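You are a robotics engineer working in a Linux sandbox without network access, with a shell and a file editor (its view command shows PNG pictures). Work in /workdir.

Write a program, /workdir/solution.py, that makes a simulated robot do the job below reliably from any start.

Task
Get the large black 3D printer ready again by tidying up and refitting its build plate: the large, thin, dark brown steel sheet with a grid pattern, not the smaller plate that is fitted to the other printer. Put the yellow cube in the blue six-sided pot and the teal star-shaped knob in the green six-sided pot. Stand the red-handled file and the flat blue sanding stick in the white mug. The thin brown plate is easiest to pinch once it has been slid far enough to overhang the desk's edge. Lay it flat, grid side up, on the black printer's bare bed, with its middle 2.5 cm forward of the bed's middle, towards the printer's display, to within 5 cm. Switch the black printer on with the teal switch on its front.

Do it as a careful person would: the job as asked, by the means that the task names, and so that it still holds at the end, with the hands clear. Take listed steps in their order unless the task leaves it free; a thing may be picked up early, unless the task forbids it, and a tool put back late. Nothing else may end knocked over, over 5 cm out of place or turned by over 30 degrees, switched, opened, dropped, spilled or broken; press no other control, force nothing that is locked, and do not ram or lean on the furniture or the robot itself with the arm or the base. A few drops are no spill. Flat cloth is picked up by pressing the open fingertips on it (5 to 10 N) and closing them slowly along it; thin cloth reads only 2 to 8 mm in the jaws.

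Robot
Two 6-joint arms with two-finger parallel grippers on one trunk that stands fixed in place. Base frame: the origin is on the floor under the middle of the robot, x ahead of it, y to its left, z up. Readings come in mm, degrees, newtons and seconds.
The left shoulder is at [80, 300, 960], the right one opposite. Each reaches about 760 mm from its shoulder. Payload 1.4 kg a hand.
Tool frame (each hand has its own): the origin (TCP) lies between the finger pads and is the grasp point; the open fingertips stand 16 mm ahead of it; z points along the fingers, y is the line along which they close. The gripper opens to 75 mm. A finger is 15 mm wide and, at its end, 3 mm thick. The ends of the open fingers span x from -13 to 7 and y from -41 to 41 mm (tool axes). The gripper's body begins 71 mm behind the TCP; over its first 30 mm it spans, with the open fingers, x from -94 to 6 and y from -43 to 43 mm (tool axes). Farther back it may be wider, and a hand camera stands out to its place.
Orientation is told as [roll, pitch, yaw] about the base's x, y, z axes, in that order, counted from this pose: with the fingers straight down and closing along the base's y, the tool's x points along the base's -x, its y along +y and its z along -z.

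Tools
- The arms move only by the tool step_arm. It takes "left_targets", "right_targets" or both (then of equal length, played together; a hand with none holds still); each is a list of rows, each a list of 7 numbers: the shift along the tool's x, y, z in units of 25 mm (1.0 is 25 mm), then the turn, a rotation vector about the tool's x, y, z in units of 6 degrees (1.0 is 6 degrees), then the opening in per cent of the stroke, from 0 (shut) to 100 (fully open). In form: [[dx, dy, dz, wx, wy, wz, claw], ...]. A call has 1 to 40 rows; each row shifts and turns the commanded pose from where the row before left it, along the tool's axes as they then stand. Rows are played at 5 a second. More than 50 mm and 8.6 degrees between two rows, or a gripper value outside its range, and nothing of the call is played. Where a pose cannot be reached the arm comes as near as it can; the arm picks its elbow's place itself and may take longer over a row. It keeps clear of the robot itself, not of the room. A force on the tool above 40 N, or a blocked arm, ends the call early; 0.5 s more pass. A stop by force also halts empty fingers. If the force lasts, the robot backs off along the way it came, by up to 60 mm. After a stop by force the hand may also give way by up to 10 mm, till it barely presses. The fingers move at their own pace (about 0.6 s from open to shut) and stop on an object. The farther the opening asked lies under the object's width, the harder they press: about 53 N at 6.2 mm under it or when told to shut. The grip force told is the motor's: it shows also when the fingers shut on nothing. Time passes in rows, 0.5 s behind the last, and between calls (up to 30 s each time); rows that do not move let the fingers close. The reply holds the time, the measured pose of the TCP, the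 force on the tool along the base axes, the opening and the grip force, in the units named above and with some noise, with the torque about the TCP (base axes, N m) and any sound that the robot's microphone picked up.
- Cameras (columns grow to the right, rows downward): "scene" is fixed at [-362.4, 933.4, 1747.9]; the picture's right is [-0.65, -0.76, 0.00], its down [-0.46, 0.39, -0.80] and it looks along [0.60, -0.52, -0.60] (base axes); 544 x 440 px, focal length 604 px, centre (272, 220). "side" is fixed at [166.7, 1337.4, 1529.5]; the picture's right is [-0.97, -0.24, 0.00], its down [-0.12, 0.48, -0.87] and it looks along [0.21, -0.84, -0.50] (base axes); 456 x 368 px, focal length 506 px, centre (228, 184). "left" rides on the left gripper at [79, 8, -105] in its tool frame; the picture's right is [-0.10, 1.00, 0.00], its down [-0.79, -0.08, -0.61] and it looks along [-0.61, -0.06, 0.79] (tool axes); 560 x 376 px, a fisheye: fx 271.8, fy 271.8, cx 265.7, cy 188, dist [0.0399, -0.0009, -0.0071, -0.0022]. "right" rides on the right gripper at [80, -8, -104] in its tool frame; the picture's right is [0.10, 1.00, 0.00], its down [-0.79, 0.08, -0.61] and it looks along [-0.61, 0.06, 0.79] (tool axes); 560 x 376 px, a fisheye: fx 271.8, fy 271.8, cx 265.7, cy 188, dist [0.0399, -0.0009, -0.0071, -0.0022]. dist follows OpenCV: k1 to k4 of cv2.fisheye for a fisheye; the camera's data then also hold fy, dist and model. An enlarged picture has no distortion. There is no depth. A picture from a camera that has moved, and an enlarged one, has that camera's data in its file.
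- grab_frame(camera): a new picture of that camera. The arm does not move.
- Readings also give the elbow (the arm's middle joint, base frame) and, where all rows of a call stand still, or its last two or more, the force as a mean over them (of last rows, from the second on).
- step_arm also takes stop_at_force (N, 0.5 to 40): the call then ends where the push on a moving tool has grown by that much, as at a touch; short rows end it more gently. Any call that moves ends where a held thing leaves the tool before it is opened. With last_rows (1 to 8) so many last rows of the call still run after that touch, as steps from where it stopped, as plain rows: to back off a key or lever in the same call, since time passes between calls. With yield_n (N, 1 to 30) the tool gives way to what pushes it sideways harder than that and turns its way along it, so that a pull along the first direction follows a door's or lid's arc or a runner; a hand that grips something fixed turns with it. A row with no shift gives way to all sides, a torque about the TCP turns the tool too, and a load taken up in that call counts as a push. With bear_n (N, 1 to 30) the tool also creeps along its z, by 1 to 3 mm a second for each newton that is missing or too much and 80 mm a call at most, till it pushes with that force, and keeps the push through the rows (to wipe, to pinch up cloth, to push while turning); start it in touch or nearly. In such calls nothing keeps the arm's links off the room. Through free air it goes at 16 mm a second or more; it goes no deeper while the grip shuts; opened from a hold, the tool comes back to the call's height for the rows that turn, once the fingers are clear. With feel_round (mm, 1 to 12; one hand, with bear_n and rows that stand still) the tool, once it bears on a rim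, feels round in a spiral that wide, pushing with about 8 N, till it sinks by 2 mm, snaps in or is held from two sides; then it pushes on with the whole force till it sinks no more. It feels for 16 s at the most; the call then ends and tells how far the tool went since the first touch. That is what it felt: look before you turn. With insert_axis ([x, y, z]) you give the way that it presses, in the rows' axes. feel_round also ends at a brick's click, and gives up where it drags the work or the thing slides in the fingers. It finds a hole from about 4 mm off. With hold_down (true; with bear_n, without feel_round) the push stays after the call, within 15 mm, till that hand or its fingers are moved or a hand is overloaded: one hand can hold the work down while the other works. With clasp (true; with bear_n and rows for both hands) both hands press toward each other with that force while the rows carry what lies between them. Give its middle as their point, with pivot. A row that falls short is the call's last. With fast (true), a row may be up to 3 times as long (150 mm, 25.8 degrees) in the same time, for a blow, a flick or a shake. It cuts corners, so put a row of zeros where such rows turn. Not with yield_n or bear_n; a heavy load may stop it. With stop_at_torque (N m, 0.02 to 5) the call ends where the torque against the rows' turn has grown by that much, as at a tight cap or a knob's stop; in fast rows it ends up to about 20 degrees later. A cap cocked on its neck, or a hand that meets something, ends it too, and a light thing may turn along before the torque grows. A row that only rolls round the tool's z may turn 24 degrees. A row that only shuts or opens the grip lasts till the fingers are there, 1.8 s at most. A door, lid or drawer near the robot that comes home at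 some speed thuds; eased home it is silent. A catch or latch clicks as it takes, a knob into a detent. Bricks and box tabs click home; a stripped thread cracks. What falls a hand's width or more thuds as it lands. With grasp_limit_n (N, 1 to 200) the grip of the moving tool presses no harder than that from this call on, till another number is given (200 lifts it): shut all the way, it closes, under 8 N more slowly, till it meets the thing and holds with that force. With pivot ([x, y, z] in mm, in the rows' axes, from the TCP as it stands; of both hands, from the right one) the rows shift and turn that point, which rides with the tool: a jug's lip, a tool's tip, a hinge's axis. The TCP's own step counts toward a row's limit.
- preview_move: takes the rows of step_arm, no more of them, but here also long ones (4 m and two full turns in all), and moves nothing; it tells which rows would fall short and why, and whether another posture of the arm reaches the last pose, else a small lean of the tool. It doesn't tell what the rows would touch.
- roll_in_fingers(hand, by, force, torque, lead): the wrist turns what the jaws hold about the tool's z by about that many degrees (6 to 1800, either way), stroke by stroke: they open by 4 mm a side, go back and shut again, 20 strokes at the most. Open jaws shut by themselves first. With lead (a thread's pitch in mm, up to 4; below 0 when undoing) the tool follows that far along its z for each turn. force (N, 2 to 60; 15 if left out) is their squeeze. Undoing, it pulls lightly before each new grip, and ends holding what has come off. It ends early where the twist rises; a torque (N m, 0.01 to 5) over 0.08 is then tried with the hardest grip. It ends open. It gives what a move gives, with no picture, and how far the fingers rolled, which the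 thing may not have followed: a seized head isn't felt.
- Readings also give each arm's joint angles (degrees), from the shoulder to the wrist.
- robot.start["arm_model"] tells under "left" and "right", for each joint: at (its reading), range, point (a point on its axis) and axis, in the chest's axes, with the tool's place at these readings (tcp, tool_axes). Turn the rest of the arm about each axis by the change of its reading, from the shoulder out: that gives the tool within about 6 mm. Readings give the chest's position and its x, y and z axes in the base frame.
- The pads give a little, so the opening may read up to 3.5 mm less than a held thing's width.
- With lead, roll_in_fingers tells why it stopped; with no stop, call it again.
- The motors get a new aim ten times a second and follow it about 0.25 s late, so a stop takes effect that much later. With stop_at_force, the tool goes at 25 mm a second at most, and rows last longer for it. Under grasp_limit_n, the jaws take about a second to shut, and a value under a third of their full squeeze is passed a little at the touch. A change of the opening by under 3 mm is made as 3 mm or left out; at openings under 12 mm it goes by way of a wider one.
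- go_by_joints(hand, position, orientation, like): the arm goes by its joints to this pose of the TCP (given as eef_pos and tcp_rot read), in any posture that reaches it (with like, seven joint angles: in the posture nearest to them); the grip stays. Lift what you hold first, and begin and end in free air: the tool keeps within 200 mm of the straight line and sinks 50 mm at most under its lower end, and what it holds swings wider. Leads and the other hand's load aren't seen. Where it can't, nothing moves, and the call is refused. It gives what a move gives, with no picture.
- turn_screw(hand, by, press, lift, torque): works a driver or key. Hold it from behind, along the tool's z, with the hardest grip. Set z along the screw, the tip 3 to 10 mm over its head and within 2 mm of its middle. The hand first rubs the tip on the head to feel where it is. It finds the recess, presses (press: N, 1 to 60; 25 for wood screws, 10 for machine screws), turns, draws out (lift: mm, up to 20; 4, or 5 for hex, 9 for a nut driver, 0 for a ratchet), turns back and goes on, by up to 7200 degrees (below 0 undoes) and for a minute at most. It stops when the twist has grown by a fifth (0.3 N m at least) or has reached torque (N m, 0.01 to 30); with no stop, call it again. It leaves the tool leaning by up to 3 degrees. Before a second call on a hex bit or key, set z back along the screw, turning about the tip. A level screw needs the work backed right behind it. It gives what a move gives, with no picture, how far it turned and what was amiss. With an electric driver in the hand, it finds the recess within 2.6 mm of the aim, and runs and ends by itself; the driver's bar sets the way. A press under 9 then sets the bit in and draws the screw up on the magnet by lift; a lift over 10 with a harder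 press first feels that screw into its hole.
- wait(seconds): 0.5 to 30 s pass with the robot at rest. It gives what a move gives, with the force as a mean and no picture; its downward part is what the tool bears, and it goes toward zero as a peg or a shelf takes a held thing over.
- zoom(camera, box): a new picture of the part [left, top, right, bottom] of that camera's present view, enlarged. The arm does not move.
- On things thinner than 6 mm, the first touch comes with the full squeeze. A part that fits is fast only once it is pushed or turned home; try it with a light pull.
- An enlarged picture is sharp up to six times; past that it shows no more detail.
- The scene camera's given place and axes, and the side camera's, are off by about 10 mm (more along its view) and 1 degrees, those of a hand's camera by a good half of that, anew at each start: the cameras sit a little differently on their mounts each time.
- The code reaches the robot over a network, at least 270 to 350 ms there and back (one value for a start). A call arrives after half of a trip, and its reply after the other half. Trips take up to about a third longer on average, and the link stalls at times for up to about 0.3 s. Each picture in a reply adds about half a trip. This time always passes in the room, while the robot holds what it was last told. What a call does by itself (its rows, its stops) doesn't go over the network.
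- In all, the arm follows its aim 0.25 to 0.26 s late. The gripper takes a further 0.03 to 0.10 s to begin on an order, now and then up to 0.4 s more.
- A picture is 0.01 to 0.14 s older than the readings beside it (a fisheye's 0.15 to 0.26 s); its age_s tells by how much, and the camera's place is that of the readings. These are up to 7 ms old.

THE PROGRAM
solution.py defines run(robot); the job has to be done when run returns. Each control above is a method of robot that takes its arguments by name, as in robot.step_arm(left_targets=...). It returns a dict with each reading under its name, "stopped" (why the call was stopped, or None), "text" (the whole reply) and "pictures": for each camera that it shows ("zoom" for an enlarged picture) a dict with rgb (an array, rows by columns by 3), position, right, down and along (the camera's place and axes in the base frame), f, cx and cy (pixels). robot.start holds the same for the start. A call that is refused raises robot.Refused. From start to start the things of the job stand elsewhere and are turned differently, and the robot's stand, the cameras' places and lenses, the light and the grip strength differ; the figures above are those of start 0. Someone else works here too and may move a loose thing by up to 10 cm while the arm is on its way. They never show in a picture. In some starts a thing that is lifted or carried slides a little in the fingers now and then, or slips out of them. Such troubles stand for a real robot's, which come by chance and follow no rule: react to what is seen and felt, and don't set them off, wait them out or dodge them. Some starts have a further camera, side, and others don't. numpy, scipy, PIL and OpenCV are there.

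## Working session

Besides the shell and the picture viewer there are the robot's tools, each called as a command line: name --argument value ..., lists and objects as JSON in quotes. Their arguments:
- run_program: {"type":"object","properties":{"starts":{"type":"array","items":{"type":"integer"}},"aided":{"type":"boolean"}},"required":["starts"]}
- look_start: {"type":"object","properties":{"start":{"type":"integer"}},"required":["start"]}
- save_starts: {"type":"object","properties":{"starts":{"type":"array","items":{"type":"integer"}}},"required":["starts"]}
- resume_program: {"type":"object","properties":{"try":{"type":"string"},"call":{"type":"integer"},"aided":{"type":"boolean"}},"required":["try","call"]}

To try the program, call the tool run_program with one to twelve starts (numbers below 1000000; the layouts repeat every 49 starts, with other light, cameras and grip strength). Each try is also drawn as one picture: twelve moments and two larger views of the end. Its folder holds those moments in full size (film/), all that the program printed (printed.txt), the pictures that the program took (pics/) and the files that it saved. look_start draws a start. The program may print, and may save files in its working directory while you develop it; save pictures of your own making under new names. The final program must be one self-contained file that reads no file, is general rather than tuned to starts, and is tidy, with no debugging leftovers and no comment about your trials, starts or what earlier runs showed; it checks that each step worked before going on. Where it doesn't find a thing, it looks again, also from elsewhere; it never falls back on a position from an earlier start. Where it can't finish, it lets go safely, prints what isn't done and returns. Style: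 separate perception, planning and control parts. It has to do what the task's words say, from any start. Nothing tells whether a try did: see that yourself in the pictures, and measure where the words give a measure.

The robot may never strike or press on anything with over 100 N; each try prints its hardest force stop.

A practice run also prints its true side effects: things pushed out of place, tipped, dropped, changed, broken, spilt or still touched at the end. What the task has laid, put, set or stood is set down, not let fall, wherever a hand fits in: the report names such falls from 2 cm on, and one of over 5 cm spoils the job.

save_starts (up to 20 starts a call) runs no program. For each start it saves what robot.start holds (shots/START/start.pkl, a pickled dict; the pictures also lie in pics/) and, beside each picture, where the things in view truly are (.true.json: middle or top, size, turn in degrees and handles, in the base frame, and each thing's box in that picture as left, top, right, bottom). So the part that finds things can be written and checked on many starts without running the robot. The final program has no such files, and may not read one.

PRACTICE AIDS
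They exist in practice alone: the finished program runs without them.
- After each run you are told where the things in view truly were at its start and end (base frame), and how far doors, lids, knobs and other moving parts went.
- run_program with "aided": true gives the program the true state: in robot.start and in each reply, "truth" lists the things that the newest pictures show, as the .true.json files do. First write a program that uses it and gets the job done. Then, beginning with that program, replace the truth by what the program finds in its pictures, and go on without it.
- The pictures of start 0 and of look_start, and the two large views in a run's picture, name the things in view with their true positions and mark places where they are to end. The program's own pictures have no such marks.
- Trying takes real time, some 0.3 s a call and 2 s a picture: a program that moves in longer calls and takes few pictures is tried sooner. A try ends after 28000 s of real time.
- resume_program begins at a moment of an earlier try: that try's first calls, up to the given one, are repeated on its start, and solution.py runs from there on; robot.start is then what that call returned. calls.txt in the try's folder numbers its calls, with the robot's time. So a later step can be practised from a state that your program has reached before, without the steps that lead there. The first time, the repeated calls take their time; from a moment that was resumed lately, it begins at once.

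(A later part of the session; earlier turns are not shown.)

```bash
cd /workdir; mkdir -p dev; cat > dev/tab.py <<'E'
import pickle, json, glob, os, numpy as np
def things(s):
    d={}
    for f in sorted(glob.glob(f'shots/{s}/pics/*.true.json')):
        for t in json.load(open(f))['things']:
            key=(t['name'],tuple(t.get('centre',t.get('top'))))
            d[key]=t
    return list(d.values())
if __name__=='__main__':
  for s in range(60):
    if not os.path.exists(f'shots/{s}'): continue
    st=pickle.load(open(f'shots/{s}/start.pkl','rb'))
    T=things(s)
    o=f'{s:2d} {"S" if "side" in st["pictures"] else "-"} '
    for n,sh in [('build plate','pl'),('test cube','cu'),('printed star knob','kn'),('hand file','fi'),('sanding stick','st'),('printed plant pot','pot'),('mug','mug'),('portal printer bed compartment','bed'),('portal printer power switch','sw')]:
        for t in T:
            if t['name']==n:
                c=t.get('centre',t.get('top'))
                o+=f'{sh}({c[0]:.0f},{c[1]:.0f}'+(f',{c[2]:.0f}' if sh in('pl','bed') else '')+(f'|{t["yaw"]:.0f}' if 'yaw' in t else '')+') '
    print(o)
E
python3 dev/tab.py
```

```text
 0 S pl(438,173,746|-90) cu(505,253|-90) kn(505,183|-90) fi(385,198|-90) st(440,203|-90) pot(388,392|-175) pot(485,533|-100) mug(690,475|-96) bed(678,-290,885|-90) sw(405,-158) 
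 1 S pl(488,45,746|-90) cu(555,125|-90) kn(555,55|-90) fi(435,70|-90) st(490,75|-90) pot(474,350|8) pot(428,254|-145) mug(631,331|-40) bed(728,-290,885|-90) sw(455,-158) 
 2 S pl(488,253,746|-90) cu(555,333|-90) kn(555,263|-90) fi(435,278|-90) st(490,283|-90) pot(400,531|-152) pot(506,465|77) mug(701,562|3) bed(728,-240,885|-90) sw(455,-108) 
 3 S pl(488,69,746|-90) cu(555,149|-90) kn(555,79|-90) fi(435,94|-90) st(490,99|-90) pot(408,331|-54) pot(525,426|-151) mug(705,314|152) bed(728,-490,885|-90) sw(455,-358) 
 4 S pl(538,125,746|-90) cu(605,205|-90) kn(605,135|-90) fi(485,150|-90) st(540,155|-90) pot(478,446|81) pot(594,432|-177) mug(715,459|-77) bed(778,-240,885|-90) sw(505,-108) 
 5 S pl(488,271,746|-90) cu(555,351|-90) kn(555,281|-90) fi(435,296|-90) st(490,301|-90) pot(436,563|44) pot(551,481|-156) mug(711,385|41) bed(728,-290,885|-90) sw(455,-158) 
 6 S pl(538,142,746|-90) cu(605,222|-90) kn(605,152|-90) fi(485,167|-90) st(540,172|-90) pot(480,347|-75) pot(548,472|130) mug(727,446|7) bed(778,-340,885|-90) sw(505,-208) 
 7 S pl(488,256,746|-90) cu(555,336|-90) kn(555,266|-90) fi(435,281|-90) st(490,286|-90) pot(398,598|-114) pot(561,478|92) mug(744,442|23) bed(728,-340,885|-90) sw(455,-208) 
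 8 S pl(488,232,746|-90) cu(555,312|-90) kn(555,242|-90) fi(435,257|-90) st(490,262|-90) pot(511,469|-107) pot(457,575|50) mug(761,406|33) bed(728,-290,885|-90) sw(455,-158) 
 9 S pl(438,88,746|-90) cu(505,168|-90) kn(505,98|-90) fi(385,113|-90) st(440,118|-90) pot(412,432|130) pot(536,365|-107) mug(693,357|-71) bed(678,-290,885|-90) sw(405,-158) 
10 S pl(538,288,746|-90) cu(605,368|-90) kn(605,298|-90) fi(485,313|-90) st(540,318|-90) pot(538,496|78) pot(537,613|43) mug(739,566|-5) bed(778,-290,885|-90) sw(505,-158) 
11 S pl(438,203,746|-90) cu(505,283|-90) kn(505,213|-90) fi(385,228|-90) st(440,233|-90) pot(345,474|0) pot(436,453|7) mug(671,507|4) bed(678,-290,885|-90) sw(405,-158) 
12 S pl(519,30,746|-90) cu(586,110|-90) kn(586,40|-90) fi(466,55|-90) st(521,60|-90) pot(413,360|-18) pot(563,280|-128) mug(798,212|-156) bed(728,-390,885|-90) sw(455,-258) 
13 S pl(488,95,746|-90) cu(555,175|-90) kn(555,105|-90) fi(435,120|-90) st(490,125|-90) pot(410,340|142) pot(596,342|172) mug(749,291|112) bed(728,-290,885|-90) sw(455,-158) 
14 S pl(488,223,746|-90) cu(555,303|-90) kn(555,233|-90) fi(435,248|-90) st(490,253|-90) pot(408,560|54) pot(513,544|127) mug(667,472|167) bed(728,-290,885|-90) sw(455,-158) 
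15 S pl(438,238,746|-90) cu(505,318|-90) kn(505,248|-90) fi(385,263|-90) st(440,268|-90) pot(357,443|93) pot(476,512|167) mug(682,406|14) bed(678,-290,885|-90) sw(405,-158) 
16 S pl(438,215,746|-90) cu(505,295|-90) kn(505,225|-90) fi(385,240|-90) st(440,245|-90) pot(382,472|110) pot(472,482|-83) mug(606,452|-63) bed(678,-340,885|-90) sw(405,-208) 
17 S pl(438,220,746|-90) cu(505,300|-90) kn(505,230|-90) fi(385,245|-90) st(440,250|-90) pot(356,433|107) pot(490,512|-86) mug(605,579|125) bed(678,-290,885|-90) sw(405,-158) 
18 S pl(438,197,746|-90) cu(505,277|-90) kn(505,207|-90) fi(385,222|-90) st(440,227|-90) pot(356,530|-42) pot(465,479|148) mug(682,381|-81) bed(678,-340,885|-90) sw(405,-208) 
19 S pl(388,101,746|-90) cu(455,181|-90) kn(455,111|-90) fi(335,126|-90) st(390,131|-90) pot(432,307|80) pot(465,433|-80) mug(638,427|22) bed(628,-490,885|-90) sw(355,-358) 
20 S pl(538,227,746|-90) cu(605,307|-90) kn(605,237|-90) fi(485,252|-90) st(540,257|-90) pot(456,469|-78) pot(637,532|34) mug(766,333|23) bed(778,-240,885|-90) sw(505,-108) 
21 S pl(530,130,746|-90) cu(597,210|-90) kn(597,140|-90) fi(477,155|-90) st(532,160|-90) pot(411,373|-166) pot(534,451|-149) mug(747,317|71) bed(728,-290,885|-90) sw(455,-158) 
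22 S pl(438,288,746|-90) cu(505,368|-90) kn(505,298|-90) fi(385,313|-90) st(440,318|-90) pot(359,572|111) pot(479,587|-133) mug(695,438|-153) bed(678,-290,885|-90) sw(405,-158) 
23 S pl(488,236,746|-90) cu(555,316|-90) kn(555,246|-90) fi(435,261|-90) st(490,266|-90) pot(410,490|9) pot(519,443|94) mug(677,482|150) bed(728,-340,885|-90) sw(455,-208) 
24 S pl(438,247,746|-90) cu(505,327|-90) kn(505,257|-90) fi(385,272|-90) st(440,277|-90) pot(354,554|-29) pot(499,553|-22) mug(634,508|-74) bed(678,-290,885|-90) sw(405,-158) 
25 S pl(438,114,746|-90) cu(505,194|-90) kn(505,124|-90) fi(385,139|-90) st(440,144|-90) pot(372,399|18) pot(477,367|150) mug(697,447|113) bed(678,-440,885|-90) sw(405,-308) 
26 S pl(488,49,746|-90) cu(555,129|-90) kn(555,59|-90) fi(435,74|-90) st(490,79|-90) pot(404,294|178) pot(513,362|150) mug(763,323|-159) bed(728,-490,885|-90) sw(455,-358) 
27 S pl(488,203,746|-90) cu(555,283|-90) kn(555,213|-90) fi(435,228|-90) st(490,233|-90) pot(461,517|7) pot(587,531|174) mug(720,387|-2) bed(728,-340,885|-90) sw(455,-208) 
28 S pl(488,219,746|-90) cu(555,299|-90) kn(555,229|-90) fi(435,244|-90) st(490,249|-90) pot(406,530|-174) pot(564,535|30) mug(770,423|-55) bed(728,-240,885|-90) sw(455,-108) 
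29 S pl(438,237,746|-90) cu(505,317|-90) kn(505,247|-90) fi(385,262|-90) st(440,267|-90) pot(359,471|60) pot(477,527|14) mug(671,387|-18) bed(678,-290,885|-90) sw(405,-158) 
30 S pl(488,91,746|-90) cu(555,171|-90) kn(555,101|-90) fi(435,116|-90) st(490,121|-90) pot(453,423|-63) pot(599,380|-75) mug(803,340|73) bed(728,-240,885|-90) sw(455,-108) 
31 S pl(538,164,746|-90) cu(605,244|-90) kn(605,174|-90) fi(485,189|-90) st(540,194|-90) pot(487,466|138) pot(612,472|92) mug(827,318|-60) bed(778,-290,885|-90) sw(505,-158) 
32 S pl(488,141,746|-90) cu(555,221|-90) kn(555,151|-90) fi(435,166|-90) st(490,171|-90) pot(479,370|11) pot(510,482|130) mug(664,493|-1) bed(728,-340,885|-90) sw(455,-208) 
33 S pl(488,212,746|-90) cu(555,292|-90) kn(555,222|-90) fi(435,237|-90) st(490,242|-90) pot(395,506|130) pot(520,521|98) mug(669,543|-97) bed(728,-290,885|-90) sw(455,-158) 
34 S pl(538,7,746|-90) cu(605,87|-90) kn(605,17|-90) fi(485,32|-90) st(540,37|-90) pot(460,249|48) pot(563,324|90) mug(726,331|-158) bed(778,-340,885|-90) sw(505,-208) 
35 S pl(488,131,746|-90) cu(555,211|-90) kn(555,141|-90) fi(435,156|-90) st(490,161|-90) pot(513,343|105) pot(479,449|117) mug(750,426|-49) bed(728,-390,885|-90) sw(455,-258) 
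36 S pl(488,205,746|-90) cu(555,285|-90) kn(555,215|-90) fi(435,230|-90) st(490,235|-90) pot(446,507|-175) pot(569,559|-32) mug(731,558|64) bed(728,-290,885|-90) sw(455,-158) 
37 S pl(488,162,746|-90) cu(555,242|-90) kn(555,172|-90) fi(435,187|-90) st(490,192|-90) pot(395,403|98) pot(541,403|-158) mug(666,485|-179) bed(728,-290,885|-90) sw(455,-158) 
38 S pl(438,116,746|-90) cu(505,196|-90) kn(505,126|-90) fi(385,141|-90) st(440,146|-90) pot(342,378|-16) pot(450,476|44) mug(620,407|-96) bed(678,-440,885|-90) sw(405,-308) 
39 S pl(438,240,746|-90) cu(505,320|-90) kn(505,250|-90) fi(385,265|-90) st(440,270|-90) pot(353,516|-170) pot(472,548|-175) mug(682,364|-101) bed(678,-290,885|-90) sw(405,-158) 
40 S pl(488,84,746|-90) cu(555,164|-90) kn(555,94|-90) fi(435,109|-90) st(490,114|-90) pot(398,361|-135) pot(547,302|-13) mug(785,366|19) bed(728,-290,885|-90) sw(455,-158) 
41 S pl(438,122,746|-90) cu(505,202|-90) kn(505,132|-90) fi(385,147|-90) st(440,152|-90) pot(402,324|86) pot(481,416|179) mug(705,355|-170) bed(678,-340,885|-90) sw(405,-208) 
42 S pl(488,251,746|-90) cu(555,331|-90) kn(555,261|-90) fi(435,276|-90) st(490,281|-90) pot(444,511|110) pot(530,471|-90) mug(665,532|-158) bed(728,-290,885|-90) sw(455,-158) 
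43 S pl(438,176,746|-90) cu(505,256|-90) kn(505,186|-90) fi(385,201|-90) st(440,206|-90) pot(388,446|-33) pot(496,450|-91) mug(659,440|163) bed(678,-440,885|-90) sw(405,-308) 
44 S pl(571,130,746|-90) cu(638,210|-90) kn(638,140|-90) fi(518,155|-90) st(573,160|-90) pot(589,387|56) pot(710,441|92) mug(849,283|16) bed(778,-290,885|-90) sw(505,-158) 
45 S pl(488,240,746|-90) cu(555,320|-90) kn(555,250|-90) fi(435,265|-90) st(490,270|-90) pot(427,498|78) pot(519,595|0) mug(727,520|162) bed(728,-290,885|-90) sw(455,-158) 
46 S pl(438,127,746|-90) cu(505,207|-90) kn(505,137|-90) fi(385,152|-90) st(440,157|-90) pot(382,478|19) pot(490,438|-51) mug(724,375|77) bed(678,-440,885|-90) sw(405,-308) 
47 S pl(438,228,746|-90) cu(505,308|-90) kn(505,238|-90) fi(385,253|-90) st(440,258|-90) pot(356,442|67) pot(504,552|-121) mug(640,399|-78) bed(678,-290,885|-90) sw(405,-158) 
48 S pl(488,23,746|-90) cu(555,103|-90) kn(555,33|-90) fi(435,48|-90) st(490,53|-90) pot(440,261|71) pot(544,299|4) mug(745,206|69) bed(728,-340,885|-90) sw(455,-208) 
49 S pl(438,173,746|-90) cu(505,253|-90) kn(505,183|-90) fi(385,198|-90) st(440,203|-90) pot(388,392|-175) pot(485,533|-100) mug(690,475|-96) bed(678,-290,885|-90) sw(405,-158) 
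50 S pl(488,45,746|-90) cu(555,125|-90) kn(555,55|-90) fi(435,70|-90) st(490,75|-90) pot(474,350|8) pot(428,254|-145) mug(631,331|-40) bed(728,-290,885|-90) sw(455,-158) 
51 S pl(488,253,746|-90) cu(555,333|-90) kn(555,263|-90) fi(435,278|-90) st(490,283|-90) pot(400,531|-152) pot(506,465|77) mug(701,562|3) bed(728,-240,885|-90) sw(455,-108) 
52 S pl(488,69,746|-90) cu(555,149|-90) kn(555,79|-90) fi(435,94|-90) st(490,99|-90) pot(408,331|-54) pot(525,426|-151) mug(705,314|152) bed(728,-490,885|-90) 
53 S pl(538,125,746|-90) cu(605,205|-90) kn(605,135|-90) fi(485,150|-90) st(540,155|-90) pot(478,446|81) pot(594,432|-177) mug(715,459|-77) bed(778,-240,885|-90) sw(505,-108) 
54 S pl(488,271,746|-90) cu(555,351|-90) kn(555,281|-90) fi(435,296|-90) st(490,301|-90) pot(436,563|44) pot(551,481|-156) mug(711,385|41) bed(728,-290,885|-90) sw(455,-158) 
55 S pl(538,142,746|-90) cu(605,222|-90) kn(605,152|-90) fi(485,167|-90) st(540,172|-90) pot(480,347|-75) pot(548,472|130) mug(727,446|7) bed(778,-340,885|-90) sw(505,-208) 
56 S pl(488,256,746|-90) cu(555,336|-90) kn(555,266|-90) fi(435,281|-90) st(490,286|-90) pot(398,598|-114) pot(561,478|92) mug(744,442|23) bed(728,-340,885|-90) sw(455,-208) 
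57 S pl(488,232,746|-90) cu(555,312|-90) kn(555,242|-90) fi(435,257|-90) st(490,262|-90) pot(511,469|-107) pot(457,575|50) mug(761,406|33) bed(728,-290,885|-90) sw(455,-158) 
58 S pl(438,88,746|-90) cu(505,168|-90) kn(505,98|-90) fi(385,113|-90) st(440,118|-90) pot(412,432|130) pot(536,365|-107) mug(693,357|-71) bed(678,-290,885|-90) sw(405,-158) 
59 S pl(538,288,746|-90) cu(605,368|-90) kn(605,298|-90) fi(485,313|-90) st(540,318|-90) pot(538,496|78) pot(537,613|43) mug(739,566|-5) bed(778,-290,885|-90) sw(505,-158) 
```

```bash
cd /workdir; cat > dev/mont.py <<'E'
import sys, cv2, numpy as np
def mont(files, out, cols=3, scale=1.0, labels=None):
    ims=[cv2.imread(f) if isinstance(f,str) else f for f in files]
    ims=[cv2.resize(i,None,fx=scale,fy=scale,interpolation=cv2.INTER_CUBIC if scale>1 else cv2.INTER_AREA) for i in ims]
    h=max(i.shape[0] for i in ims); w=max(i.shape[1] for i in ims)
    rows=(len(ims)+cols-1)//cols
    M=np.zeros((rows*h,cols*w,3),np.uint8)
    for k,i in enumerate(ims):
        r,c=divmod(k,cols); M[r*h:r*h+i.shape[0],c*w:c*w+i.shape[1]]=i
        lab=labels[k] if labels else (files[k].split('/')[-1][:-4] if isinstance(files[k],str) else str(k))
        cv2.putText(M,str(lab),(c*w+3,r*h+14),cv2.FONT_HERSHEY_SIMPLEX,0.5,(0,255,255),1)
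    cv2.imwrite(out,M)
if __name__=='__main__':
    mont(sys.argv[4:],sys.argv[1],int(sys.argv[2]),float(sys.argv[3]))
E
mkdir -p v; python3 dev/mont.py v/a.png 2 1.6 shots/0/pics/000_scene.png shots/0/pics/000_side.png shots/0/pics/000_left.png shots/0/pics/000_right.png
python3 -c "
import sys; sys.path.insert(0,'dev')
from mont import mont
S=[1,3,5,10,12,19,22,34,44,48,52,57]
mont([f'shots/{s}/pics/000_scene.png' for s in S],'v/b.png',4,0.85,S)
"
```

```text
(no output)
```

View /workdir/v/a.png

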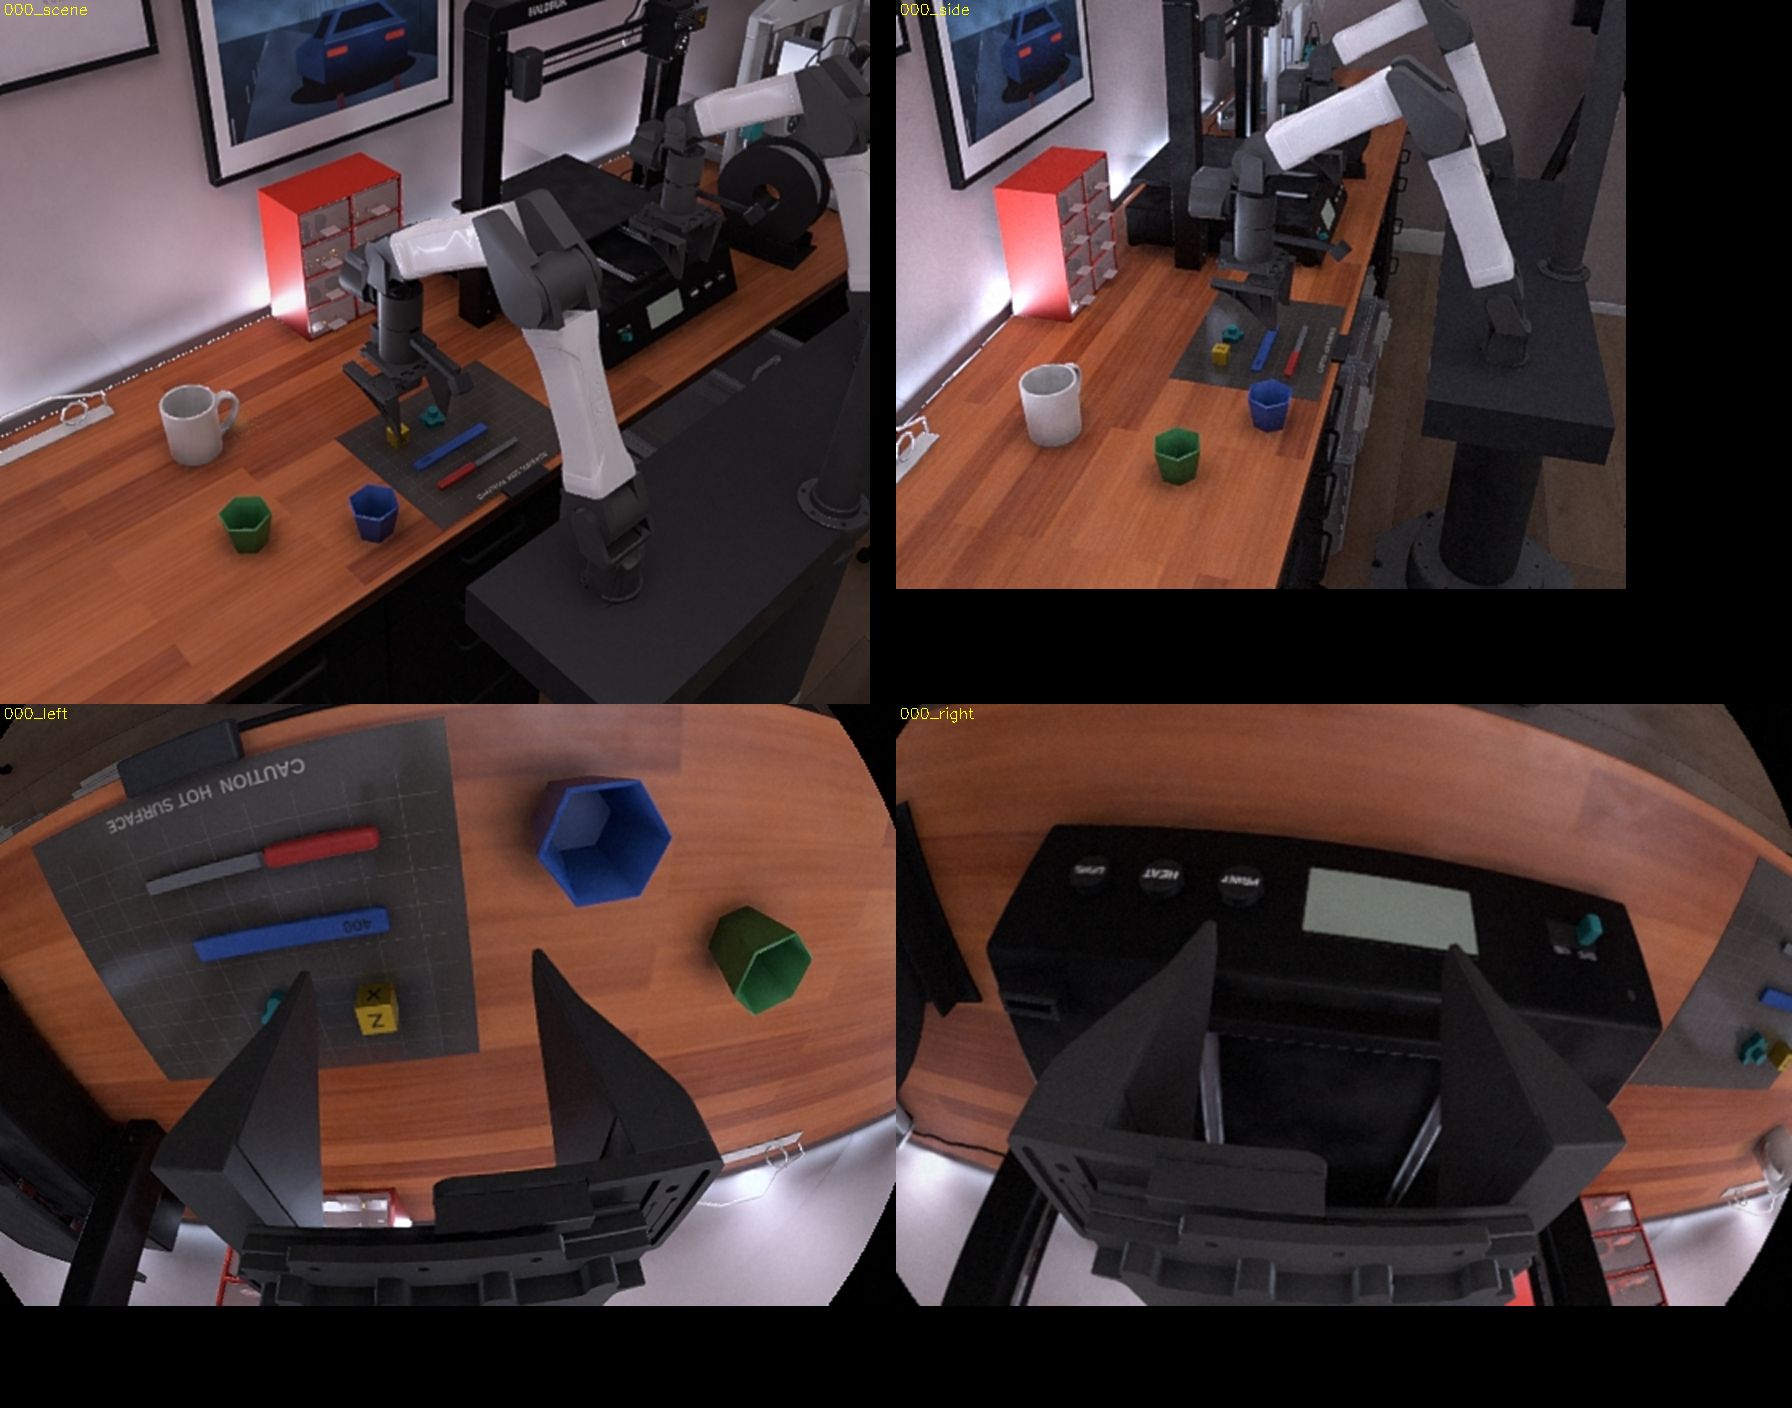

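View /workdir/v/b.png

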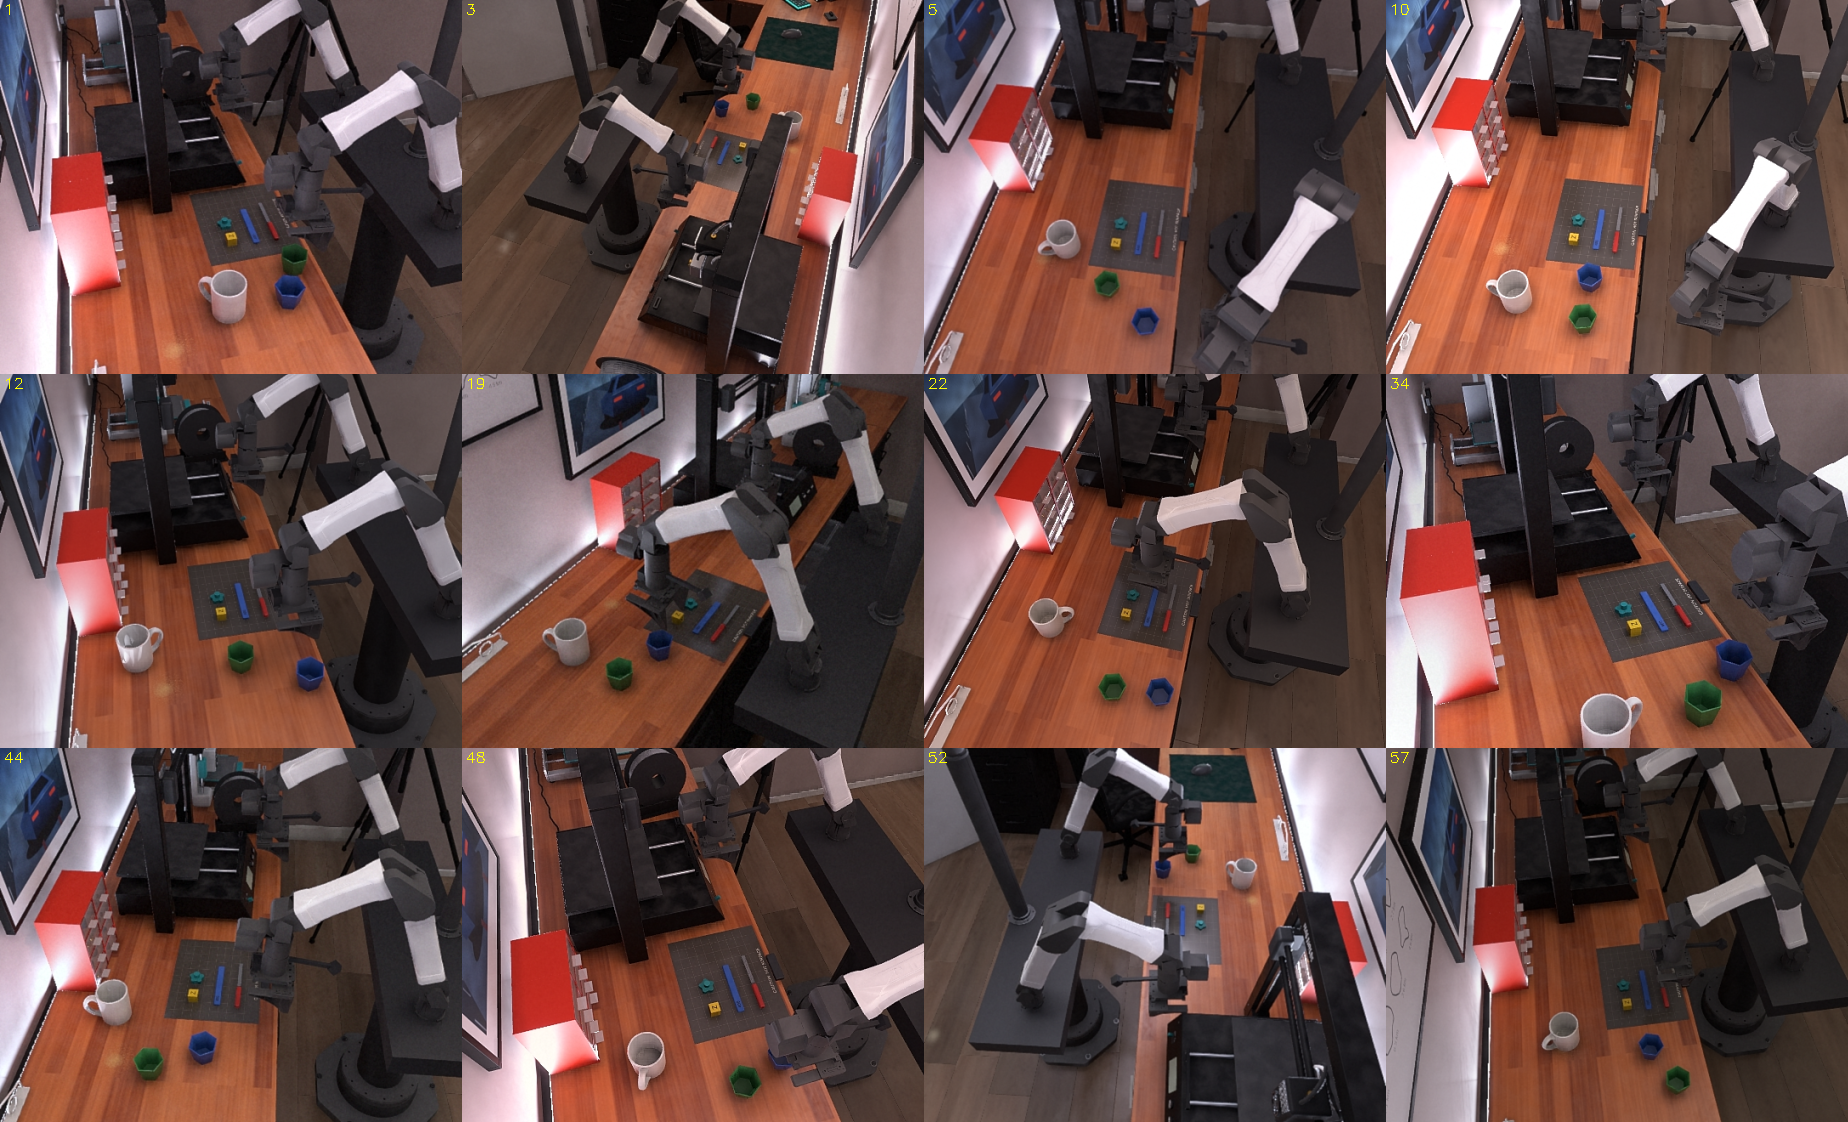

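```bash
cd /workdir; python3 -c "
import pickle, numpy as np
np.set_printoptions(precision=1,suppress=True,linewidth=200)
for s in range(60):
    st=pickle.load(open(f'shots/{s}/start.pkl','rb'))
    P=st['pictures']
    print(s,np.array(st['left_eef_pos']).round(),np.array(st['left_tcp_rot']).round(),np.array(st['right_eef_pos']).round(),np.array(st['right_tcp_rot']).round(),st['chest position'][2],'sc',P['scene']['position'].round(),P['scene']['rgb'].shape[:2],round(P['scene']['f']),'L',P['left']['rgb'].shape[:2],P['left']['f'],P['left']['cx'],P['left']['cy'],P['left'].get('model'))
" | head -30; python3 -c "
import pickle, numpy as np
for s in range(60):
    st=pickle.load(open(f'shots/{s}/start.pkl','rb'))
    P=st['pictures']
    if s>=30: print(s,np.array(st['left_eef_pos']).round(),np.array(st['right_eef_pos']).round(),st['chest position'][2], P['left']['rgb'].shape[:2],P['left']['f'],P['right']['f'])
"
```

```text
0 [397. 300. 886.] [ 0.  0. -1.] [ 397. -301.  884.] [0. 0. 0.] 959.9 sc [-362.  933. 1748.] (440, 544) 604 L (376, 560) 271.8 265.7 188.0 fisheye
1 [393. 300. 889.] [ 0.  1. -1.] [ 398. -300.  884.] [-0. -0.  0.] 959.8 sc [ 807. 1080. 1680.] (440, 544) 604 L (376, 560) 271.8 265.7 188.0 fisheye
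2 [211. 619. 891.] [1. 0. 0.] [ 398. -303.  885.] [-0. -0.  0.] 959.9 sc [ 565. 1131. 1953.] (440, 544) 604 L (376, 560) 271.8 265.7 188.0 fisheye
3 [396. 301. 885.] [-0.  0. -0.] [ 397. -298.  884.] [0. 0. 0.] 959.9 sc [  766. -1095.  1981.] (440, 544) 498 L (376, 560) 271.8 265.7 188.0 fisheye
4 [397. 298. 886.] [-0.  0. -0.] [ 399. -296.  884.] [ 0. -0.  1.] 960.0 sc [ 918.  942. 1956.] (440, 544) 604 L (376, 560) 271.8 265.7 188.0 fisheye
5 [223. 615. 890.] [1. 0. 0.] [ 397. -303.  884.] [-0.  0.  0.] 959.9 sc [ 372.  796. 1779.] (440, 544) 449 L (376, 560) 271.8 265.7 188.0 fisheye
6 [397. 302. 886.] [ 0. -0.  0.] [ 397. -300.  884.] [-0.  0.  0.] 959.9 sc [ 542. 1132. 1835.] (440, 544) 604 L (376, 560) 271.8 265.7 188.0 fisheye
7 [228. 612. 885.] [1. 0. 0.] [ 398. -303.  885.] [-0. -0.  0.] 960.0 sc [ 379.  993. 1588.] (440, 544) 441 L (376, 560) 271.8 265.7 188.0 fisheye
8 [394. 301. 891.] [-0.  1.  0.] [ 398. -302.  885.] [ 0. -0.  0.] 960.1 sc [ 765. 1187. 1848.] (440, 544) 604 L (376, 560) 271.8 265.7 188.0 fisheye
9 [397. 300. 885.] [ 0. -0. -1.] [ 397. -297.  885.] [ 0. -0.  0.] 960.1 sc [ 778.  582. 1756.] (440, 544) 454 L (376, 560) 271.8 265.7 188.0 fisheye
10 [216. 617. 884.] [0. 1. 0.] [ 400. -303.  885.] [-0. -1.  0.] 960.2 sc [ 384. 1132. 1978.] (440, 544) 595 L (376, 560) 271.8 265.7 188.0 fisheye
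11 [398. 299. 894.] [-0. -0. -0.] [ 402. -302.  890.] [-0. -1.  0.] 960.0 sc [ 339. -563. 1815.] (440, 544) 414 L (376, 560) 271.8 265.7 188.0 fisheye
12 [398. 299. 885.] [ 0. -0. -0.] [ 396. -300.  885.] [0. 0. 0.] 959.9 sc [ 689. 1057. 1754.] (440, 544) 604 L (376, 560) 271.8 265.7 188.0 fisheye
13 [398. 303. 886.] [ 0. -0.  0.] [ 398. -300.  884.] [ 0. -0.  0.] 960.0 sc [ 828.  555. 1696.] (440, 544) 471 L (376, 560) 271.8 265.7 188.0 fisheye
14 [397. 300. 886.] [ 0. -0. -0.] [ 398. -302.  884.] [-0. -0.  0.] 960.1 sc [ 191.  965. 1510.] (440, 544) 509 L (376, 560) 271.8 265.7 188.0 fisheye
15 [221. 614. 883.] [0. 1. 0.] [ 397. -303.  884.] [-0. -0.  0.] 959.9 sc [ 689.  849. 1676.] (440, 544) 475 L (376, 560) 271.8 265.7 188.0 fisheye
16 [394. 299. 892.] [-0.  1. -0.] [ 399. -299.  885.] [-0. -1.  0.] 959.9 sc [-310.  771. 1896.] (440, 544) 604 L (376, 560) 271.8 265.7 188.0 fisheye
17 [398. 303. 885.] [ 0. -0.  0.] [ 397. -301.  885.] [-0.  0.  0.] 959.9 sc [-231.  658. 1627.] (440, 544) 528 L (376, 560) 271.8 265.7 188.0 fisheye
18 [399. 299. 885.] [ 0. -1. -1.] [ 393. -302.  884.] [-0.  1.  0.] 960.0 sc [-219.  742. 1479.] (440, 544) 573 L (376, 560) 271.8 265.7 188.0 fisheye
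19 [394. 297. 889.] [-0.  1. -1.] [ 398. -297.  884.] [ 0. -0.  1.] 960.1 sc [ -93. 1055. 1762.] (440, 544) 604 L (376, 560) 271.8 265.7 188.0 fisheye
20 [239. 605. 883.] [0. 1. 0.] [ 398. -297.  885.] [ 0. -0.  1.] 960.0 sc [ 451.  988. 1522.] (440, 544) 511 L (376, 560) 271.8 265.7 188.0 fisheye
21 [399. 300. 886.] [ 0. -0. -1.] [ 398. -297.  885.] [ 0. -0.  1.] 960.0 sc [ 568.  849. 1593.] (440, 544) 493 L (376, 560) 271.8 265.7 188.0 fisheye
22 [397. 298. 886.] [-0. -0. -0.] [ 397. -303.  884.] [-0. -0.  0.] 960.0 sc [ 310.  833. 1751.] (440, 544) 447 L (376, 560) 271.8 265.7 188.0 fisheye
23 [238. 607. 882.] [0. 0. 0.] [ 398. -300.  883.] [-0. -0.  0.] 960.1 sc [ 318.  889. 2129.] (440, 544) 604 L (376, 560) 271.8 265.7 188.0 fisheye
24 [205. 622. 883.] [0. 0. 0.] [ 397. -302.  884.] [-0.  0.  0.] 960.1 sc [ 359.  937. 1624.] (440, 544) 462 L (376, 560) 271.8 265.7 188.0 fisheye
25 [399. 300. 885.] [ 0. -0. -0.] [ 393. -300.  884.] [-0.  1.  0.] 960.2 sc [ 314. -757. 1798.] (440, 544) 437 L (376, 560) 271.8 265.7 188.0 fisheye
26 [398. 302. 886.] [ 0. -0. -0.] [ 398. -298.  884.] [ 0. -0.  0.] 960.1 sc [ 832.  716. 1563.] (440, 544) 558 L (376, 560) 271.8 265.7 188.0 fisheye
27 [397. 299. 885.] [-1. -0. -0.] [ 397. -303.  884.] [-0. -0.  0.] 960.0 sc [ 836.  902. 2052.] (440, 544) 586 L (376, 560) 271.8 265.7 188.0 fisheye
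28 [397. 298. 886.] [-0. -0. -0.] [ 398. -297.  885.] [ 0. -0.  1.] 960.1 sc [ 846.  655. 1773.] (440, 544) 441 L (376, 560) 271.8 265.7 188.0 fisheye
29 [220. 616. 885.] [1. 0. 0.] [ 397. -301.  884.] [-0.  0.  0.] 960.2 sc [ 406. 1042. 1478.] (440, 544) 529 L (376, 560) 271.8 265.7 188.0 fisheye
30 [398. 301. 885.] [ 399. -302.  884.] 960.1 (376, 560) 271.8 271.8
31 [397. 303. 885.] [ 398. -301.  882.] 960.1 (376, 560) 271.8 271.8
32 [394. 300. 887.] [ 397. -300.  884.] 959.8 (376, 560) 271.8 271.8
33 [398. 301. 886.] [ 398. -303.  884.] 960.0 (376, 560) 271.8 271.8
34 [396. 300. 887.] [ 398. -303.  884.] 960.1 (376, 560) 271.8 271.8
35 [397. 299. 886.] [ 398. -301.  884.] 959.9 (376, 560) 271.8 271.8
36 [398. 297. 884.] [ 397. -302.  884.] 960.1 (376, 560) 271.8 271.8
37 [399. 301. 885.] [ 394. -303.  884.] 960.0 (376, 560) 271.8 271.8
38 [396. 300. 886.] [ 397. -300.  885.] 960.1 (376, 560) 271.8 271.8
39 [218. 616. 884.] [ 398. -303.  885.] 960.1 (376, 560) 271.8 271.8
40 [397. 300. 885.] [ 397. -300.  885.] 960.0 (376, 560) 271.8 271.8
41 [399. 298. 886.] [ 398. -301.  885.] 960.0 (376, 560) 271.8 271.8
42 [223. 614. 892.] [ 397. -303.  885.] 959.9 (376, 560) 271.8 271.8
43 [398. 301. 886.] [ 398. -303.  884.] 959.9 (376, 560) 271.8 271.8
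44 [397. 303. 889.] [ 399. -301.  885.] 959.9 (376, 560) 271.8 271.8
45 [222. 614. 882.] [ 398. -303.  884.] 960.0 (376, 560) 271.8 271.8
46 [399. 303. 886.] [ 398. -300.  884.] 960.0 (376, 560) 271.8 271.8
47 [221. 615. 882.] [ 396. -302.  884.] 960.1 (376, 560) 271.8 271.8
48 [397. 303. 886.] [ 398. -299.  884.] 960.1 (376, 560) 271.8 271.8
49 [396. 299. 886.] [ 397. -298.  885.] 960.2 (376, 560) 271.8 271.8
50 [393. 300. 890.] [ 398. -300.  884.] 959.9 (376, 560) 271.8 271.8
51 [212. 618. 892.] [ 399. -303.  885.] 960.0 (376, 560) 271.8 271.8
52 [397. 301. 886.] [ 397. -300.  884.] 960.1 (376, 560) 271.8 271.8
53 [397. 301. 886.] [ 398. -301.  885.] 960.0 (376, 560) 271.8 271.8
54 [224. 614. 891.] [ 397. -297.  885.] 959.9 (376, 560) 271.8 271.8
55 [396. 299. 885.] [ 397. -300.  884.] 960.1 (376, 560) 271.8 271.8
56 [229. 611. 886.] [ 398. -303.  885.] 960.1 (376, 560) 271.8 271.8
57 [394. 302. 891.] [ 398. -302.  885.] 960.1 (376, 560) 271.8 271.8
58 [397. 298. 885.] [ 398. -301.  885.] 959.9 (376, 560) 271.8 271.8
59 [216. 617. 884.] [ 399. -300.  884.] 959.9 (376, 560) 271.8 271.8Exception ignored on flushing sys.stdout:
BrokenPipeError: [Errno 32] Broken pipe
```

```bash
cd /workdir; cat > dev/lib0.py <<'E'
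import numpy as np, cv2, pickle, time
from scipy.spatial.transform import Rotation as Rot
np.set_printoptions(precision=2,suppress=True,linewidth=200)
DOWN=np.diag([-1.,1.,-1.])
def rpy2R(r): return Rot.from_euler('xyz',r,degrees=True).as_matrix()@DOWN
def R2rpy(R): return Rot.from_matrix(R@DOWN).as_euler('xyz',degrees=True)
def rv(v): return Rot.from_rotvec(np.asarray(v,float),degrees=True).as_matrix()
def logR(R): return Rot.from_matrix(R).as_rotvec(degrees=True)
def pose(r,h): return np.array(r[h+'_eef_pos'],float), rpy2R(r[h+'_tcp_rot'])
def rows_to(p0,R0,p1,R1,claw,mm=25.,deg=6.,n=None):
    w=logR(R0.T@R1); d=p1-p0
    if n is None: n=max(1,int(np.ceil(max(np.linalg.norm(d)/mm,np.linalg.norm(w)/deg))))
    rows=[];R=R0
    for i in range(n):
        rows.append(list(R.T@d/n/25)+list(w/n/6)+[claw]); R=R@rv(w/n)
    return [[float(x) for x in r] for r in rows]
def brief(r,h): return f"t={r['time']:.1f} {h} p={np.array(r[h+'_eef_pos'])} r={np.array(r[h+'_tcp_rot'])} F={np.array(r[h+'_force'])} M={np.array(r[h+'_moment'])} w={r[h+'_grip_width']} g={r[h+'_grasp_force']} stop={r['stopped']}"
E
cat > dev/e1.py <<'E'
def run(robot):
    s=robot.start
    r=robot.step_arm(left_targets=[[0,0,0,0,0,0,100]])
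    print(list(r.keys()), list(r['pictures'].keys())); print(r['text'])
    for k in range(3):
        r=robot.step_arm(left_targets=[[0,0,0,0,0,0,100]]); print(brief(r,'left'))
    r=robot.zoom(camera='left',box=[40,0,200,107]); print(r.keys(), {k:{a:(b.shape if a=='rgb' else b) for a,b in v.items()} for k,v in r['pictures'].items()}); print(r['text'])
    r=robot.zoom(camera='side',box=[245,195,305,245])
    r=robot.zoom(camera='side',box=[185,190,265,245])
    r=robot.zoom(camera='scene',box=[290,280,350,330])
    r=robot.zoom(camera='right',box=[390,100,480,180])
    r=robot.grab_frame(camera='left'); print(r.keys()); print(r['text'])
    p,R=pose(s,'left')
    p1=np.array([330,173,850.]);R1=rpy2R([0,0,0])
    r=robot.preview_move(left_targets=rows_to(p,R,p1,R1,100)); print(r['text'])
    r=robot.preview_move(left_targets=rows_to(p,R,p1+[400,0,0],R1,100)); print(r['text'])
    r=robot.step_arm(left_targets=rows_to(p,R,p1,R1,100)); print(brief(r,'left'))
    r=robot.wait(seconds=1); print(brief(r,'left'))
    r=robot.grab_frame(camera='left')
    r=robot.go_by_joints(hand='left',position=[350,230,830],orientation=[0,0,80]); print(brief(r,'left')); print(r['text'])
    r=robot.grab_frame(camera='left')
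    r=robot.step_arm(left_targets=[[0,0,0,0,0,0,0]]*3); print(brief(r,'left'))
    r=robot.grab_frame(camera='left')
    r=robot.go_by_joints(hand='left',position=[300,560,950],orientation=[0,0,0]); print(brief(r,'left'))
    r=robot.go_by_joints(hand='right',position=[300,-560,1050],orientation=[0,0,0]); print(brief(r,'right'))
    r=robot.zoom(camera='scene',box=[260,0,480,240])
    r=robot.zoom(camera='side',box=[130,0,310,190])
    r=robot.zoom(camera='scene',box=[235,245,305,300])
    r=robot.zoom(camera='scene',box=[365,180,435,240])
E
cat dev/lib0.py dev/e1.py > solution.py
```

```text
(no output)
```

run_program --starts '[0]'

```text
start 0: the program crashed; ended at 19 s after 21 calls; force stops 0; side effects: none; picture: runs/004_start0/film.png
truly, at the start (base frame, mm): test cube middle [505.0, 253.0, 754.0], turned -90.0 degrees; printed plant pot middle [388.0, 392.0, 768.0], turned -175.0 degrees; printed star knob middle [505.0, 183.0, 753.0], turned -90.0 degrees; printed plant pot middle [485.0, 533.0, 768.0], turned -100.0 degrees; hand file middle [385.0, 198.0, 747.0], turned -90.0 degrees; mug middle [690.0, 475.0, 787.0], turned -96.0 degrees; sanding stick middle [440.0, 203.0, 745.0], turned -90.0 degrees; build plate middle [438.0, 173.0, 746.0], turned -90.0 degrees; portal printer bed compartment top [678.0, -290.0, 885.0], turned -90.0 degrees; portal printer power switch middle [405.0, -158.0, 794.0], slid to 0.0 (shut 0.0, open 14.0); portal printer print button middle [411.0, -345.0, 796.0], slid to -0.0 (shut 0.0, open 3.0); portal printer heat button middle [411.0, -385.0, 796.0], slid to -0.0 (shut 0.0, open 3.0); portal printer level button middle [411.0, -425.0, 796.0], slid to -0.0 (shut 0.0, open 3.0); portal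 printer bed middle [690.0, -290.0, 875.0], slid to -70.0 (shut -70.0, open 90.0); middle desk unit top drawer middle [528.0, 232.0, 627.0], slid to 0.0 (shut 0.0, open 400.0); filament spool middle [475.0, -668.0, 858.0], turned -172.0 degrees
truly, at the end (base frame, mm): test cube middle [505.0, 253.0, 754.0], turned -90.0 degrees; printed plant pot middle [388.0, 392.0, 768.0], turned -175.0 degrees; printed star knob middle [505.0, 183.0, 753.0], turned -90.0 degrees; printed plant pot middle [485.0, 533.0, 768.0], turned -100.0 degrees; hand file middle [385.0, 198.0, 747.0], turned -90.0 degrees; mug middle [690.0, 475.0, 787.0], turned -96.0 degrees; sanding stick middle [440.0, 203.0, 745.0], turned -90.0 degrees; build plate middle [438.0, 173.0, 746.0], turned -90.0 degrees; portal printer bed compartment top [678.0, -290.0, 885.0], turned -90.0 degrees; portal printer power switch middle [405.0, -158.0, 794.0], slid to 0.0 (shut 0.0, open 14.0); portal printer print button middle [411.0, -345.0, 796.0], slid to -0.0 (shut 0.0, open 3.0); portal printer heat button middle [411.0, -385.0, 796.0], slid to -0.0 (shut 0.0, open 3.0); portal printer level button middle [411.0, -425.0, 796.0], slid to -0.0 (shut 0.0, open 3.0); portal printer bed middle [690.0, -290.0, 875.0], slid to -70.0 (shut -70.0, open 90.0); filament spool middle [475.0, -668.0, 858.0], turned -172.0 degrees; portal printer gantry middle [618.0, -307.0, 1195.0], slid to 250.0 (shut 0.0, open 250.0)
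truly, parts that move: portal printer power switch slides from 0 (shut) to 14 (open) mm: 0 at the start, 0 to 0 on the way, 0 at the end; portal printer print button slides from 0 (shut) to 3 (open) mm: -0 at the start, -0 to -0 on the way, -0 at the end; portal printer heat button slides from 0 (shut) to 3 (open) mm: -0 at the start, -0 to -0 on the way, -0 at the end; portal printer level button slides from 0 (shut) to 3 (open) mm: -0 at the start, -0 to -0 on the way, -0 at the end; portal printer bed slides from -70 (shut) to 90 (open) mm: -70 at the start, -70 to -70 on the way, -70 at the end; middle desk unit top drawer slides from 0 (shut) to 400 (open) mm: 0 at the start, 0 to 0 on the way, 0 at the end; middle desk unit fourth drawer slides from 0 (shut) to 400 (open) mm: 0 at the start, 0 to 0 on the way, 0 at the end; portal printer gantry slides from 0 (shut) to 250 (open) mm: 250 at the start, 250 to 250 on the way, 250 at the end
1.90 times; it has an f, cx and cy of its own', 'pictures']) {'zoom': {'position': array([318.2, 306.9, 989.9]), 'right': array([0.11, 0.99, 0.01]), 'down': array([ 0.79, -0.09,  0.61]), 'along': array([ 0.61, -0.06, -0.79]), 'f': 516.7, 'cx': 690.4, 'cy': 647.8, 'age_s': 0.198, 'rgb': (560, 560, 3)}}
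1.90 times; it has an f, cx and cy of its own
dict_keys(['stopped', 'text', 'taken', 'pictures'])
taken
every row is in reach
left hand would fall short: row 6, 7, 8, 9, 10, 11, 12, 13, 14, 15 (row 6: joint 4 at its end (1 is at the shoulder); short by 4.0 mm and 0.0 degrees; no clear posture reaches the last pose from here)
t=9.6 left p=[329.8 173.2 848.1] r=[0.2 0.6 0. ] F=[ 2.7 -0.5  0.2] M=[-0.04  0.08 -0.06] w=75.0 g=0.1 stop=None
t=11.5 left p=[329.7 173.2 848.1] r=[0.2 0.6 0. ] F=[ 4.  -1.4 -0.4] M=[ 0.02  0.06 -0.05] w=75.0 g=0.1 stop=None
t=13.5 left p=[350.  230.6 827.8] r=[ 0.4 -0.1 79.9] F=[ 5.6 -0.9 -2.1] M=[ 0.03  0.02 -0.02] w=75.0 g=0.1 stop=None
time: 13.5
left_eef_pos: [350.0, 230.6, 827.8]
left_tcp_rot: [0.4, -0.1, 79.9]
left_force: [5.6, -0.9, -2.1]
left_moment: [0.03, 0.02, -0.02]
left_grip_width: 75.0
left_grasp_force: 0.1
left_joint angles: [5.1, 16.3, 0.0, 122.6, 41.4, 90.1, 85.0]
left_elbow: [154.1, 291.9, 1212.9]
right_eef_pos: [397.0, -300.9, 884.4]
right_tcp_rot: [0.2, 0.0, 0.1]
right_force: [-1.0, 0.0, 0.4]
right_moment: [-0.01, 0.01, 0.06]
right_grip_width: 75.0
right_grasp_force: 0.0
right_joint angles: [-0.2, 26.8, 0.0, 93.3, 59.9, 89.8, -0.3]
right_elbow: [199.0, -300.0, 1195.9]
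chest position: [-0.0, -0.0, 959.9]
chest axes: [[1.0, 0.0, 0.0], [0.0, 1.0, 0.0], [0.0, 0.0, 1.0]]
t=16.0 left p=[349.8 230.4 827.7] r=[ 0.4 -0.1 79.9] F=[ 2.7 -0.1  0.3] M=[ 0.05  0.   -0.03] w=0.0 g=39.6 stop=None
t=18.2 left p=[299.  559.7 951. ] r=[0.5 0.2 0.1] F=[ 1.5 -0.4 -0.6] M=[0.   0.09 0.06] w=0.0 g=39.5 stop=None
Traceback (most recent call last):
  File "solution.py", line 42, in run
    r=robot.go_by_joints(hand='right',position=[300,-560,1050],orientation=[0,0,0]); print(brief(r,'right'))
Refused: it found no way there; nothing moved
```

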